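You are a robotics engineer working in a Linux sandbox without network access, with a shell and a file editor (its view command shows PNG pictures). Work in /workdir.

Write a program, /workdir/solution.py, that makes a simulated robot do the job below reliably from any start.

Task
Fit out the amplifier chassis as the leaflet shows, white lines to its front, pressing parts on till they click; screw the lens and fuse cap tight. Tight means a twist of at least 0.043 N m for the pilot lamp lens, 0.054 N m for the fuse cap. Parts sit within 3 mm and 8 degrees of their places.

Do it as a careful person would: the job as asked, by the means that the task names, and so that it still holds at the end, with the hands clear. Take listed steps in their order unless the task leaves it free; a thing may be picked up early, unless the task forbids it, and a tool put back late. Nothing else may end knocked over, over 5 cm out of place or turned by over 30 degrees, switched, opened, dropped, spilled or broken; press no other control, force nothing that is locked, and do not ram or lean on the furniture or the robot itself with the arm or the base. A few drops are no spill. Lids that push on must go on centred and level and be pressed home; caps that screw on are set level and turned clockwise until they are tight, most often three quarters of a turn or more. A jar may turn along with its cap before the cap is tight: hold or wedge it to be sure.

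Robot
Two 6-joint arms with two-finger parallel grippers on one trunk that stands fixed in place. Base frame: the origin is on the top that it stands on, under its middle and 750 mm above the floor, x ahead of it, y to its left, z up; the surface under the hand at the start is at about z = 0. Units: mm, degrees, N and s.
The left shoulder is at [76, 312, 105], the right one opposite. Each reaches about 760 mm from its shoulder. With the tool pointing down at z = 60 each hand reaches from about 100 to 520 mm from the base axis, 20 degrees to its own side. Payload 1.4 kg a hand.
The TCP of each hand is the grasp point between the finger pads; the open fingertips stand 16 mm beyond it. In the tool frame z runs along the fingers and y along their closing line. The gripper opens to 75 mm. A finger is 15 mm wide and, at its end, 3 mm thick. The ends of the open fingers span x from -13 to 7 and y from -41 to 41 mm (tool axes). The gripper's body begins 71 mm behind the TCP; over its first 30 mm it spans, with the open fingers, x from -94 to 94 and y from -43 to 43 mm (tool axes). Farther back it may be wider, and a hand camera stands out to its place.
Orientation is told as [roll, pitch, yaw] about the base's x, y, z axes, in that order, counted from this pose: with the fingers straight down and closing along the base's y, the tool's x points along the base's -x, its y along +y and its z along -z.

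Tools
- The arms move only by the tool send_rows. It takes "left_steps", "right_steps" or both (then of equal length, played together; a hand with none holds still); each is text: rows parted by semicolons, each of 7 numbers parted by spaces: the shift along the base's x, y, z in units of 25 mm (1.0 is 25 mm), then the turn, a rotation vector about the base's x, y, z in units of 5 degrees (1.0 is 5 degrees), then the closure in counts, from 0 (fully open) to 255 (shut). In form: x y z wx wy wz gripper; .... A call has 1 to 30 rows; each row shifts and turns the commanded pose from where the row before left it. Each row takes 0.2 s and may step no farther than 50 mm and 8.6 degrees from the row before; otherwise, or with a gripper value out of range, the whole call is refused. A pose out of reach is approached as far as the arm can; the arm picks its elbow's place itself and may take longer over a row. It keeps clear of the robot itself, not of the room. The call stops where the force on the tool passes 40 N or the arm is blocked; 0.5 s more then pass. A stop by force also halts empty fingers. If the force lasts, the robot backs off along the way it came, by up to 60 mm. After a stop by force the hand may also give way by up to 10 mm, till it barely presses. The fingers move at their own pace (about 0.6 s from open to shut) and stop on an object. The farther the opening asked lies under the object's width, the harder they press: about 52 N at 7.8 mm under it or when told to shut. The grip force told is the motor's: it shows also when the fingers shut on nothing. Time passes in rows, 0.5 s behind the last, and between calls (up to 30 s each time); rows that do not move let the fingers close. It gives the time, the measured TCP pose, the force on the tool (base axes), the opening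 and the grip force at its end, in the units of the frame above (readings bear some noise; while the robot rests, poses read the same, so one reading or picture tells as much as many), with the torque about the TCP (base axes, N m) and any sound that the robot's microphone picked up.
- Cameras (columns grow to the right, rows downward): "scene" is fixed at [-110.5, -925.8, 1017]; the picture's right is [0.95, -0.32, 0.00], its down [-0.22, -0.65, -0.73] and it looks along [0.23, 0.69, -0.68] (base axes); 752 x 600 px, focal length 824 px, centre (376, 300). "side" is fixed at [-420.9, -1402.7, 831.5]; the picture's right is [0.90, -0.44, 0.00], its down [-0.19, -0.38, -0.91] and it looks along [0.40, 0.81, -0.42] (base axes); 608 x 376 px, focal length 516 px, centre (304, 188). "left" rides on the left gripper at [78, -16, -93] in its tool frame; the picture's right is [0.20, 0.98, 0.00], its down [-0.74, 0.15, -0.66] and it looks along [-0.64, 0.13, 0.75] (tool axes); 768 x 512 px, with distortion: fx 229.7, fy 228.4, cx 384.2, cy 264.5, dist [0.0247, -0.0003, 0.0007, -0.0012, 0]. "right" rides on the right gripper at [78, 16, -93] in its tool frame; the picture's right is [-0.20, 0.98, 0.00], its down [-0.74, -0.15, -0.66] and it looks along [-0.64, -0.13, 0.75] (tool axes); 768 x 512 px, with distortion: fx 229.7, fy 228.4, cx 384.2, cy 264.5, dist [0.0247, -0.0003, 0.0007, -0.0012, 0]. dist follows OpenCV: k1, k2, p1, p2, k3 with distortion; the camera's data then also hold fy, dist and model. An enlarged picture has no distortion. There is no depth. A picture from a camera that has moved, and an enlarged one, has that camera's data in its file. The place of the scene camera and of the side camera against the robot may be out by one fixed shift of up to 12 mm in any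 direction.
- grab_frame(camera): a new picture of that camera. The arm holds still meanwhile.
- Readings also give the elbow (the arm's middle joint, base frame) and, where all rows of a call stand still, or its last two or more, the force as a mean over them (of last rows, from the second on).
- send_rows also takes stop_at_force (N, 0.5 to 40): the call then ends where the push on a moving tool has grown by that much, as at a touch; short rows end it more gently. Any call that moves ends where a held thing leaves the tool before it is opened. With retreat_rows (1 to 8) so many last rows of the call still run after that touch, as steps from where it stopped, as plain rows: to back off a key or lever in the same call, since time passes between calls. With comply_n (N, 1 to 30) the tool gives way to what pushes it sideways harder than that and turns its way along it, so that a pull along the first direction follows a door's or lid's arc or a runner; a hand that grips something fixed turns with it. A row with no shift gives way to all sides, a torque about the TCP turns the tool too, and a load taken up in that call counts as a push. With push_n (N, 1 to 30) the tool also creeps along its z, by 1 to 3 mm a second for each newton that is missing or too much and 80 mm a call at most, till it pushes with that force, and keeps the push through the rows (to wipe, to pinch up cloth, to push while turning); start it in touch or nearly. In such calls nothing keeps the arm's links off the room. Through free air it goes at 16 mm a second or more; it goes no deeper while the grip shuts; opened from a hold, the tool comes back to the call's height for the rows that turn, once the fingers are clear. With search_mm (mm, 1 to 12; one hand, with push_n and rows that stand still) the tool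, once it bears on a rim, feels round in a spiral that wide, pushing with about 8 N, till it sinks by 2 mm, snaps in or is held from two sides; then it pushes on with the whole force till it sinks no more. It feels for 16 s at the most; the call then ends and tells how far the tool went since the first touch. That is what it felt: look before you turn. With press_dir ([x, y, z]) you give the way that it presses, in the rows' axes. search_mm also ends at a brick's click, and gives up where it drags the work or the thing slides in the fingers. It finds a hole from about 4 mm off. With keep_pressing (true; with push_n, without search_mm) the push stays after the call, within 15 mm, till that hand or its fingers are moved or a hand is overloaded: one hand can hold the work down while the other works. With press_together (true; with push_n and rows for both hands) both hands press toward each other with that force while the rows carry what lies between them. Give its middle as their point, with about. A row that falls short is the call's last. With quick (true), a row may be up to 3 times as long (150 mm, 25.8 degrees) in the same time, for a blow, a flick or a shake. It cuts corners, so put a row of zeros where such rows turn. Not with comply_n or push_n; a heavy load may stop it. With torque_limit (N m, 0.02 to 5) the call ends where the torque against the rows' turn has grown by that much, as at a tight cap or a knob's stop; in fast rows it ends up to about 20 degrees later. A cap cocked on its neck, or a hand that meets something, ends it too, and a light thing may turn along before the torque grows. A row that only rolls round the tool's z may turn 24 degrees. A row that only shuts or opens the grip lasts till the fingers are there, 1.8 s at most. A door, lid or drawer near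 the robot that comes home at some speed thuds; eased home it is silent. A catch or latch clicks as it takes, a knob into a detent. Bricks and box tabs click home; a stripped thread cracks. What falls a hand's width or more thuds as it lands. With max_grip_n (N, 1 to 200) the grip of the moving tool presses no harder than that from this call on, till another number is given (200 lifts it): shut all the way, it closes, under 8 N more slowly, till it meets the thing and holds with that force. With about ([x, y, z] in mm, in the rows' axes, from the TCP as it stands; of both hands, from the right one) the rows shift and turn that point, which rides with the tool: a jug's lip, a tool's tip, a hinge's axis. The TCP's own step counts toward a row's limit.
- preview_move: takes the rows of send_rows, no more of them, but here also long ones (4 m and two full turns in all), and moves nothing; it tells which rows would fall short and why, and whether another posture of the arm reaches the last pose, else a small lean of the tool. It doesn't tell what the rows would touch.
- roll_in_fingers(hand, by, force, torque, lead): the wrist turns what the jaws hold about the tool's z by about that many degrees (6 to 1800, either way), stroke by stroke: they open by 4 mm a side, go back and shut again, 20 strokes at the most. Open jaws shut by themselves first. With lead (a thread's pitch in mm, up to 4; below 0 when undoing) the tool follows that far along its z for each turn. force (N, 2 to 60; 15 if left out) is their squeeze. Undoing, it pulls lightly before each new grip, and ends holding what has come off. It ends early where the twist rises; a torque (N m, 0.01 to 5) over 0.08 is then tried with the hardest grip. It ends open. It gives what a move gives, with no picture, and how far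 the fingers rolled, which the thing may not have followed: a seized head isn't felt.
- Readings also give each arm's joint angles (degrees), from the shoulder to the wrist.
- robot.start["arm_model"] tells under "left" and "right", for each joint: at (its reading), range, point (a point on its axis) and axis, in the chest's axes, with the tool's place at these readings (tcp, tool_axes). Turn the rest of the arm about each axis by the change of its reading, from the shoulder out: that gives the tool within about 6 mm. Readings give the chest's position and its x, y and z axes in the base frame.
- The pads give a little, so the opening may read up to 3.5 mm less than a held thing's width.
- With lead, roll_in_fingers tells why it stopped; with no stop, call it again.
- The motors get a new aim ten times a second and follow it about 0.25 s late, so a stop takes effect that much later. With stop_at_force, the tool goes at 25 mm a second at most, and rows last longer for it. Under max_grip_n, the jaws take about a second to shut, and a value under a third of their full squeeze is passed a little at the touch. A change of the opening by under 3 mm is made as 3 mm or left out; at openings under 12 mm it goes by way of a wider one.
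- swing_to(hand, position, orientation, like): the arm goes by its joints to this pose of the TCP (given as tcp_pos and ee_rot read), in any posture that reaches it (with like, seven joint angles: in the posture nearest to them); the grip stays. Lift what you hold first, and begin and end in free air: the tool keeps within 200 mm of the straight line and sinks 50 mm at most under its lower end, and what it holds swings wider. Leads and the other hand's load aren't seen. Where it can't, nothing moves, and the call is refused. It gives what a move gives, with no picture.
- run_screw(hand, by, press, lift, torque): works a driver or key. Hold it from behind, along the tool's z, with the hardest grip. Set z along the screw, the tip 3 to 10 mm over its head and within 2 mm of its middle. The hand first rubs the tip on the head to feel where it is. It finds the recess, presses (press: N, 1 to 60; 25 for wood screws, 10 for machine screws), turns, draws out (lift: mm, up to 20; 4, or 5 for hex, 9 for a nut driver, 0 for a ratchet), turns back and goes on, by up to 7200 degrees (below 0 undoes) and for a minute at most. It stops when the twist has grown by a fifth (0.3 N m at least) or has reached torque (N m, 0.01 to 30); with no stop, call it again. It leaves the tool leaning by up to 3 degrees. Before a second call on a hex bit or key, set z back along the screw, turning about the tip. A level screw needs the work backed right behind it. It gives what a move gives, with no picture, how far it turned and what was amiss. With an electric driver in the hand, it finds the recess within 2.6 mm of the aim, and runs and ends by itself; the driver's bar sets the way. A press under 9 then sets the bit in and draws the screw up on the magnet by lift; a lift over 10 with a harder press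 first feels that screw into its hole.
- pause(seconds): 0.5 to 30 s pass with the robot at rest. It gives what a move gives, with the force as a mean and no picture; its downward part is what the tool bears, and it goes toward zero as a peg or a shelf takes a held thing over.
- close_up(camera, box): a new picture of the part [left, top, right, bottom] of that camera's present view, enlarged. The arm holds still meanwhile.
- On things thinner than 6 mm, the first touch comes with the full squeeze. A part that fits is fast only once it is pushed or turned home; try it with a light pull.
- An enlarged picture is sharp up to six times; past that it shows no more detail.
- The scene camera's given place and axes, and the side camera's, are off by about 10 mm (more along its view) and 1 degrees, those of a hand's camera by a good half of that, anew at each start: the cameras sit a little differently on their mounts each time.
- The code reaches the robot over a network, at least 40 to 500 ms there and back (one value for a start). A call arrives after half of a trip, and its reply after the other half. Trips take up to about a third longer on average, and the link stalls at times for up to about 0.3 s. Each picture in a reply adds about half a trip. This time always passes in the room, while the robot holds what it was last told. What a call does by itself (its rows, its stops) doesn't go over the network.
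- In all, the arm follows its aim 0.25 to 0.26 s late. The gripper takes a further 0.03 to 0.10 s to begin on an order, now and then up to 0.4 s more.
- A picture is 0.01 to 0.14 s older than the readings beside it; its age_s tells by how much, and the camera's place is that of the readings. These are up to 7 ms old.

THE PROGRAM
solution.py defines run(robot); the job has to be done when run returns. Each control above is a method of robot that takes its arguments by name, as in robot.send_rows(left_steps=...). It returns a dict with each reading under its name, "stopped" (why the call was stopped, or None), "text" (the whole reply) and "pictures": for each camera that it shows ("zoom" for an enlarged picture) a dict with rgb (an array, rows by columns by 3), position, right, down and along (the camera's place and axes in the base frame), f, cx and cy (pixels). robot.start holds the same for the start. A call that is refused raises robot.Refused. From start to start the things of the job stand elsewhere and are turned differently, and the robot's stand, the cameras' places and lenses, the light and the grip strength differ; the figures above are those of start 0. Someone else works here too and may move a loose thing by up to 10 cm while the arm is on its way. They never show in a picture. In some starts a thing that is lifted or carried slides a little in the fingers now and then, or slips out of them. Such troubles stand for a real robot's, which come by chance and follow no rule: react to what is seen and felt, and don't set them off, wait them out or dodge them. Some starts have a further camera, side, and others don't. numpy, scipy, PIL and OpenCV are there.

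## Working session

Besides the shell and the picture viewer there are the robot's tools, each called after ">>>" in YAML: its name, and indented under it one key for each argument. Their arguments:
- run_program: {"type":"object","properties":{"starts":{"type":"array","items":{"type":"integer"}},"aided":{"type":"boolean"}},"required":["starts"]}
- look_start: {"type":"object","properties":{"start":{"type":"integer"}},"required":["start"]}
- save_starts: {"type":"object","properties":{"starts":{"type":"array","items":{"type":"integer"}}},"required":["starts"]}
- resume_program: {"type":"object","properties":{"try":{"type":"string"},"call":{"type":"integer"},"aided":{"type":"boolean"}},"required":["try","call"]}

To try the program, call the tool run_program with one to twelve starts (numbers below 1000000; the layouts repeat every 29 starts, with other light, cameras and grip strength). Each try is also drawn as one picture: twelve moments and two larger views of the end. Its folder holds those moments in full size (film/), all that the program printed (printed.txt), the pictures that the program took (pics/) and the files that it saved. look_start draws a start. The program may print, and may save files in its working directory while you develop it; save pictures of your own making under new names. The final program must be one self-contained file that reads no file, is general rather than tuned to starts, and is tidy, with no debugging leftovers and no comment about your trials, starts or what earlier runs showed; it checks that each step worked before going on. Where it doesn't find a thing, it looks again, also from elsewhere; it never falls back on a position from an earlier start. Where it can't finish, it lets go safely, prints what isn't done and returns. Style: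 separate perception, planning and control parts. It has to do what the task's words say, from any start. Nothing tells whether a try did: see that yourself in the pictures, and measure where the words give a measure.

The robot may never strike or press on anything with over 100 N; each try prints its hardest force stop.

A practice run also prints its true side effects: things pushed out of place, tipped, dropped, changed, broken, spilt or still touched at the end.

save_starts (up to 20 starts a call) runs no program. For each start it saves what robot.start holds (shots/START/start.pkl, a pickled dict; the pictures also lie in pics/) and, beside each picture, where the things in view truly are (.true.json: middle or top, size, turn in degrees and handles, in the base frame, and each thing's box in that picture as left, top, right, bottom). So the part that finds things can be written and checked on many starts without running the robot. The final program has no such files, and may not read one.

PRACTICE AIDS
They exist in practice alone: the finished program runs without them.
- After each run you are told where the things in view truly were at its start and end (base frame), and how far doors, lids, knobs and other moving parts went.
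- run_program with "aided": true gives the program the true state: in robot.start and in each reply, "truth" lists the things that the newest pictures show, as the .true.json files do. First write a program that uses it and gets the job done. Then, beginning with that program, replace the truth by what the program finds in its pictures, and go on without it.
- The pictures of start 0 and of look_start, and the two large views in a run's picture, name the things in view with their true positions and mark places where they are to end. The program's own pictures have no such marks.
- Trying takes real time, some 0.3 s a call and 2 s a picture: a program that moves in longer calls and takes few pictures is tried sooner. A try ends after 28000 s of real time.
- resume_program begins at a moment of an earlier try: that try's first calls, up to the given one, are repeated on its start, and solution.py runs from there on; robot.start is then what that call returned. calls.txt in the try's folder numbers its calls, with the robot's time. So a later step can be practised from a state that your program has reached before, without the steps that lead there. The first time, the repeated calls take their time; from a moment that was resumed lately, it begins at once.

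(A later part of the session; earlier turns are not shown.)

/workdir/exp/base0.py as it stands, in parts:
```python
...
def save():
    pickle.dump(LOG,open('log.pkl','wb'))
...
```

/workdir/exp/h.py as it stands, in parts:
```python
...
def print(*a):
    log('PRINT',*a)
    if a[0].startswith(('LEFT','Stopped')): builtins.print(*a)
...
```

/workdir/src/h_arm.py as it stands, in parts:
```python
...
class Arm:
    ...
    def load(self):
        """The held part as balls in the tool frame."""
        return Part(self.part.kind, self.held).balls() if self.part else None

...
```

View /workdir/v/endp_038_0.png

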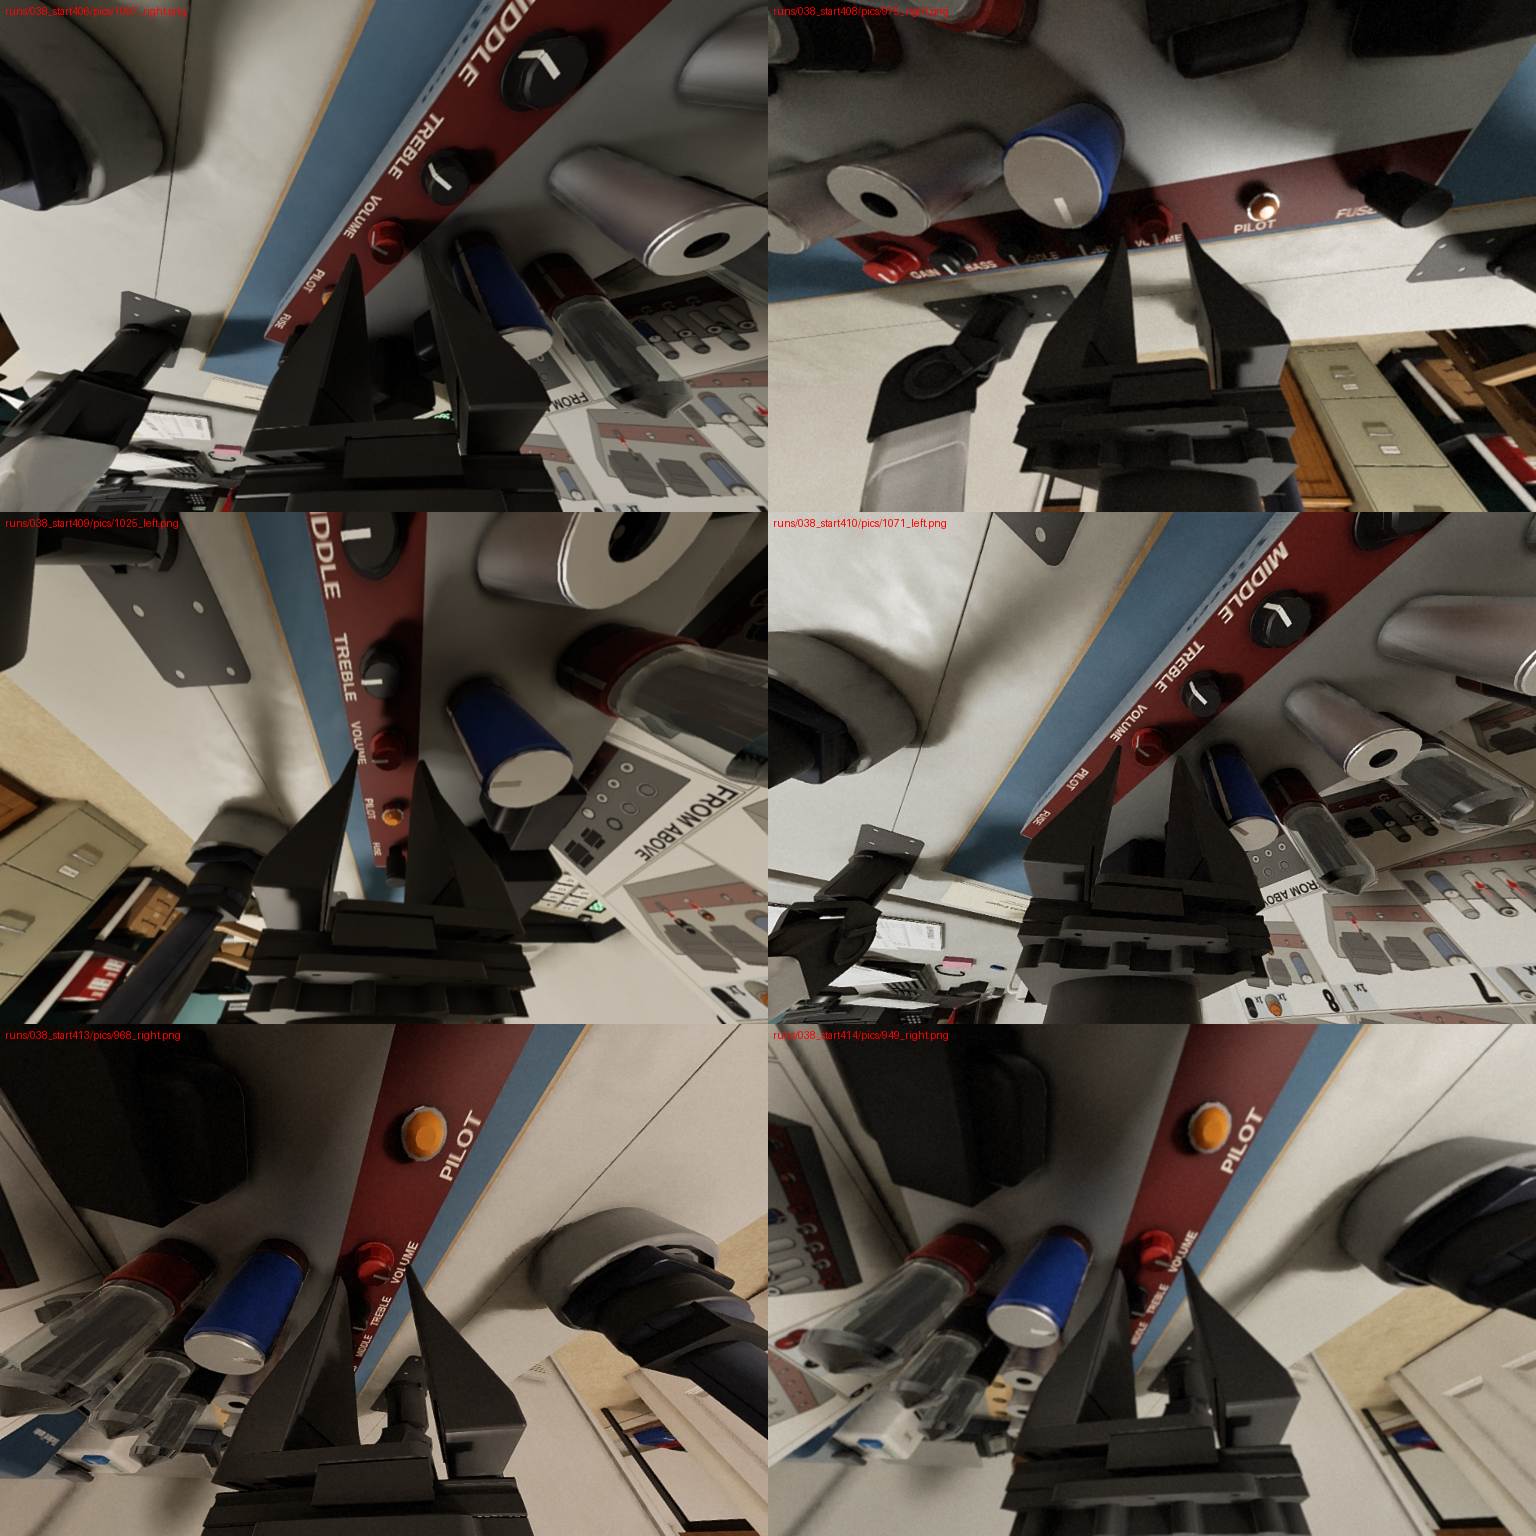

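View /workdir/v/endp_038_1.png

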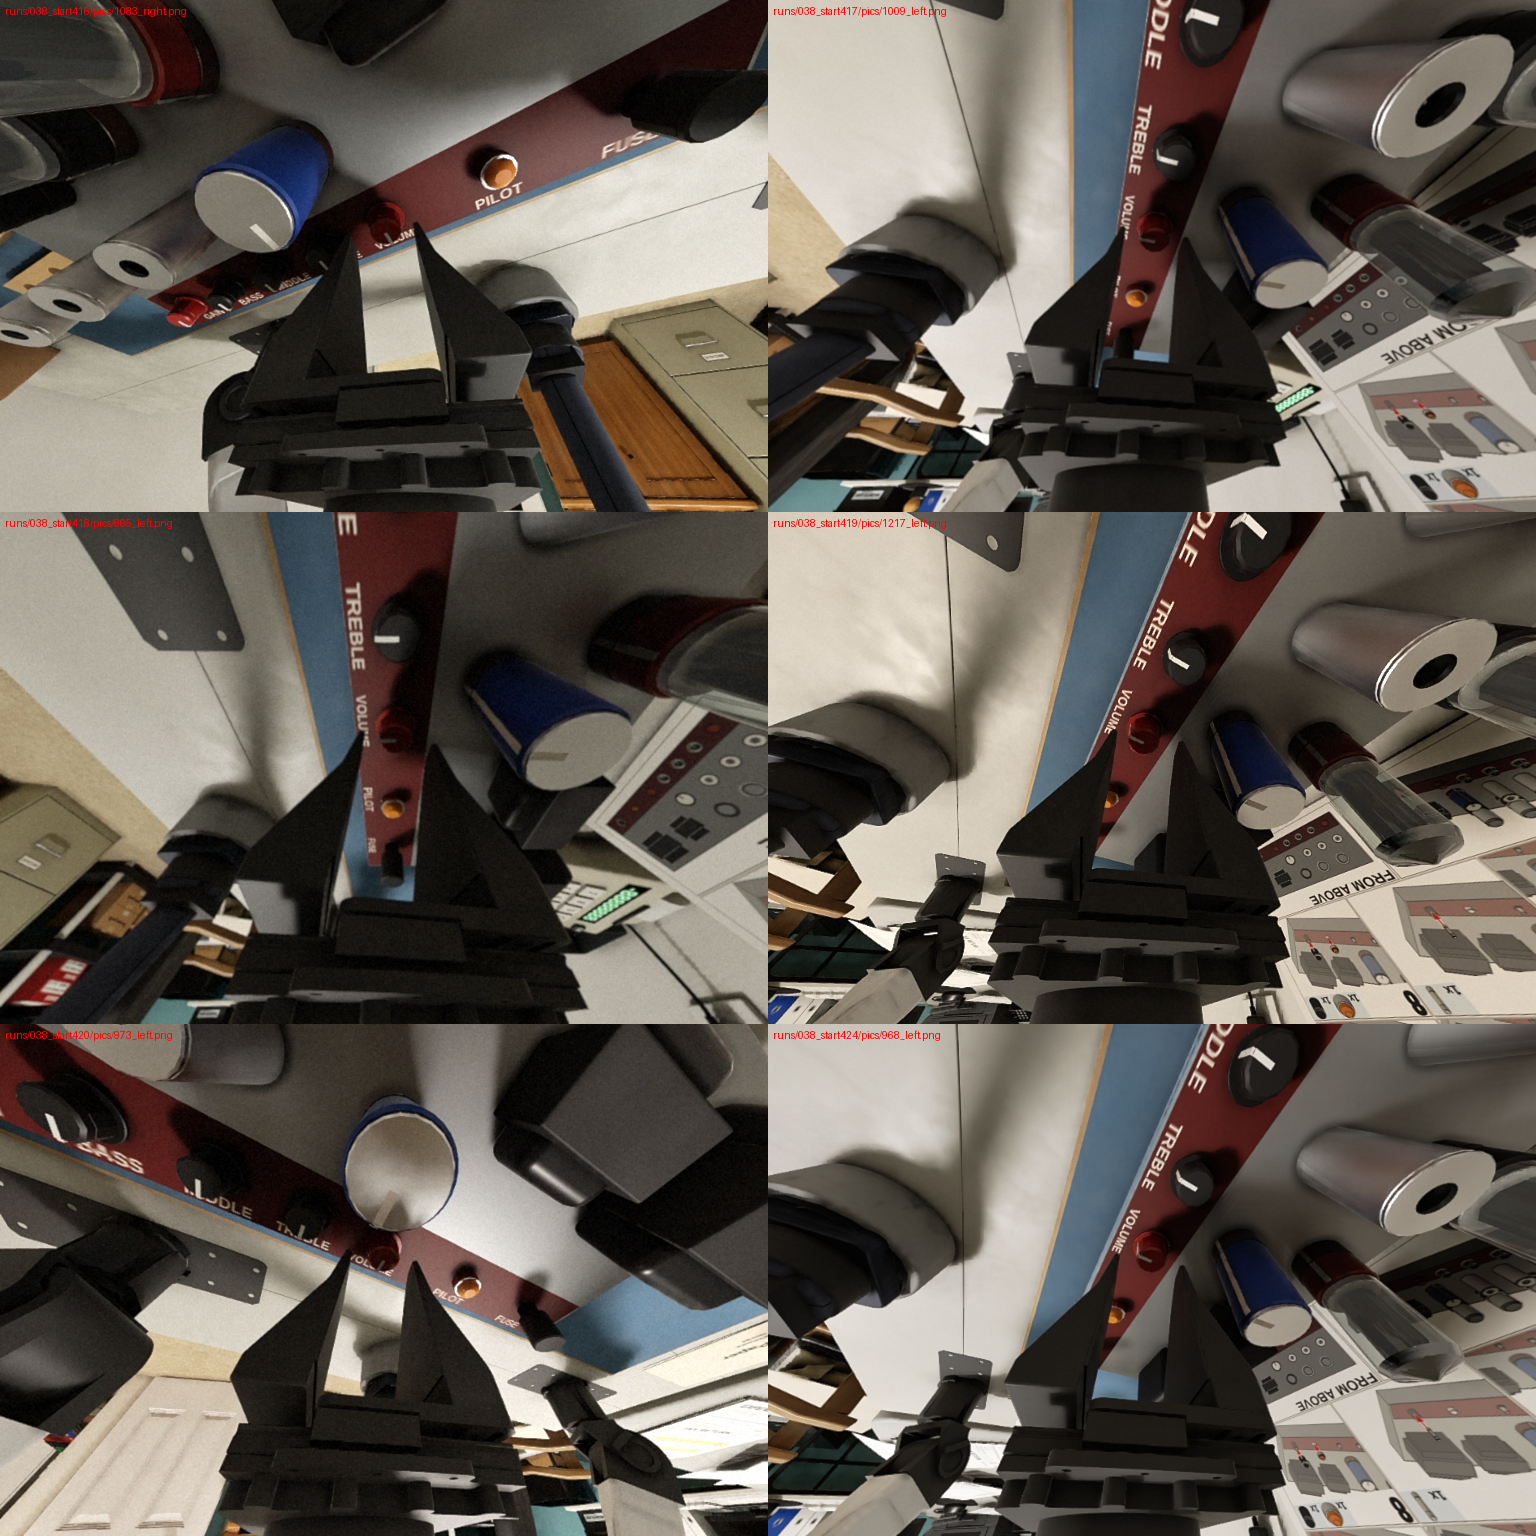

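```bash
cd /workdir; python3 - <<'EOF'
import glob,os,json
for s in (410,413):
    d=f'runs/038_start{s}/pics/'
    fs=sorted([f for f in glob.glob(d+'*.json') if 'zoom' not in f and 'true' not in f],key=lambda f:int(os.path.basename(f).split('_')[0]))
    print(s,' '.join(os.path.basename(f)[:-5].replace('_left','L').replace('_right','R')+'('+','.join(str(int(v)) for v in json.load(open(f))['position'])+')' for f in fs[45:]))
    print([l.strip() for l in open(f'runs/038_start{s}/calls.txt') if 'pause' in l])
EOF
```

```text
410 254L(121,528,190) 262L(226,234,206) 275L(209,220,245) 278L(253,500,197) 287L(185,159,232) 302L(181,155,245) 305L(247,470,162) 314L(105,552,138) 325L(162,554,184) 333L(49,515,59) 343L(113,570,182) 351L(212,300,205) 365L(214,301,233) 368L(151,572,164) 376L(258,530,141) 386L(166,579,185) 394L(47,530,54) 404L(114,586,184) 412L(273,236,207) 426L(272,237,233) 429L(241,623,130) 437L(272,519,115) 447L(170,577,187) 455L(58,498,54) 464L(115,587,182) 473L(274,183,207) 485L(271,184,235) 490R(260,-127,193) 500R(88,-71,170) 510L(93,-93,197) 519L(250,282,241) 530L(255,286,239) 535L(374,-35,101) 544L(151,541,203) 553L(281,463,173) 564L(294,438,254) 568L(198,327,152) 572R(163,-171,162) 581R(251,-276,135) 591R(216,-335,52) 600R(195,-93,184) 611L(195,18,172) 619L(181,248,243) 634L(173,246,219) 637L(206,335,163) 647L(272,480,146) 656L(172,553,188) 664L(49,500,53) 673L(79,554,172) 677L(24,459,58) 685L(166,561,164) 695L(172,593,190) 704L(72,466,52) 714L(262,426,173) 722L(166,223,235) 736L(157,218,219) 739L(140,432,158) 749L(275,76,215) 762L(275,74,202) 765L(246,15,147) 773L(163,174,185) 857L(270,146,185) 862R(298,-300,150) 870R(283,25,207) 946R(278,16,206) 951L(166,2,150) 960L(198,285,196) 972L(200,285,196) 975L(190,-150,136) 984L(168,223,177) 994L(161,218,178) 997L(219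,-54,131) 1007L(159,360,174) 1021L(159,364,174) 1024L(220,-247,170) 1034L(215,277,205) 1048L(216,274,206) 1051L(81,-178,155) 1059L(148,235,192) 1071L(147,234,194)
['514 802.0 s pause', '794 1280.6 s pause', '796 1282.8 s pause', '821 1332.2 s pause', '881 1456.2 s pause', '883 1458.5 s pause']
413 230L(222,129,245) 233L(219,403,166) 243L(338,435,131) 255L(105,523,60) 263L(248,463,194) 273L(171,535,178) 276L(204,381,197) 279L(154,461,178) 288L(176,105,213) 311L(172,111,227) 314L(194,280,193) 322L(216,146,202) 335L(218,148,231) 338L(75,399,121) 347L(341,286,215) 356L(352,148,226) 366L(262,244,208) 378L(261,245,235) 381L(152,394,169) 389L(242,367,134) 399L(193,454,182) 407L(112,489,50) 417L(185,536,185) 425L(317,169,205) 435L(319,166,233) 440R(331,-334,205) 449R(53,111,189) 461L(26,119,186) 471L(179,120,251) 475L(209,183,172) 484L(165,246,252) 495L(160,253,222) 499R(259,-323,191) 509R(18,-121,163) 519L(63,-126,194) 529L(299,207,277) 543L(292,205,253) 547R(216,-275,186) 557R(144,-110,79) 568L(198,69,221) 576L(177,167,250) 594L(174,172,221) 597L(143,231,139) 605L(163,-17,206) 615L(159,-13,193) 620R(194,-184,79) 623R(338,-227,244) 626R(198,-182,80) 634R(143,-113,115) 647L(316,12,193) 655L(167,29,192) 735L(250,25,194) 740R(153,-231,177) 748R(188,-228,169) 757R(137,-222,155) 765R(279,-142,218) 813R(136,-154,214) 816R(173,-271,148) 819R(173,-272,145) 827R(28,-141,138) 838L(38,-143,137) 846L(208,296,199) 856L(210,298,197) 860R(313,-218,144) 868R(19,-123,138) 879L(37,-141,136) 887L(227,245,198) 897L(230,247,196) 901R(213,-195,127) 909R(220,19,182) 922R(217,16,181) 926R(182,-441,131) 934R(124,6,184) 945R(123,4,179) 949R(164,-180,149) 957R(235,-52,200) 968R(233,-51,197)
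['426 642.7 s pause', '659 1030.5 s pause', '675 1060.2 s pause', '677 1064.8 s pause', '679 1067.5 s pause', '752 1223.8 s pause', '754 1225.9 s pause']
```

```bash
cd /workdir; python3 - <<'EOF'
from PIL import Image, ImageDraw
import json
def mont(items,out,w=512,h=341,n=3):
    M=Image.new('RGB',(w*n,h*((len(items)+n-1)//n)))
    for i,(s,f) in enumerate(items):
        im=Image.open(f'runs/038_start{s}/pics/{f}.png').convert('RGB').resize((w,h))
        ImageDraw.Draw(im).text((5,5),f'{s} {f}',fill=(255,255,0))
        M.paste(im,((i%n)*w,(i//n)*h))
    M.save(out)
mont([(410,'535_left'),(410,'544_left'),(410,'553_left'),(410,'564_left'),(410,'568_left'),(410,'637_left'),
      (413,'461_left'),(413,'471_left'),(413,'475_left'),(413,'484_left'),(413,'495_left'),(413,'813_right')],'v/slips.png')
EOF
sed -n 505,520p runs/038_start410/calls.txt | tr '\n' ';'; echo; sed -n 415,435p runs/038_start413/calls.txt | tr '\n' ';'
```

```text
505 790.4 s send_rows;506 790.5 s grab_frame;507 790.8 s close_up;508 791.9 s send_rows;509 793.3 s send_rows;510 794.4 s send_rows;511 795.5 s send_rows;512 797.0 s send_rows;513 800.7 s send_rows;514 802.0 s pause;515 805.6 s send_rows;516 805.8 s grab_frame;517 806.1 s close_up;518 808.5 s send_rows;519 817.2 s send_rows;520 817.4 s grab_frame;
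415 621.7 s send_rows;416 627.3 s send_rows;417 631.9 s send_rows;418 632.0 s grab_frame;419 632.2 s close_up;420 633.2 s send_rows;421 635.2 s send_rows;422 636.2 s send_rows;423 637.2 s send_rows;424 638.8 s send_rows;425 641.6 s send_rows;426 642.7 s pause;427 644.7 s send_rows;428 644.8 s grab_frame;429 645.1 s close_up;430 647.1 s send_rows;431 654.3 s send_rows;432 654.4 s grab_frame;433 654.6 s close_up;434 655.6 s send_rows;435 657.0 s send_rows;
```

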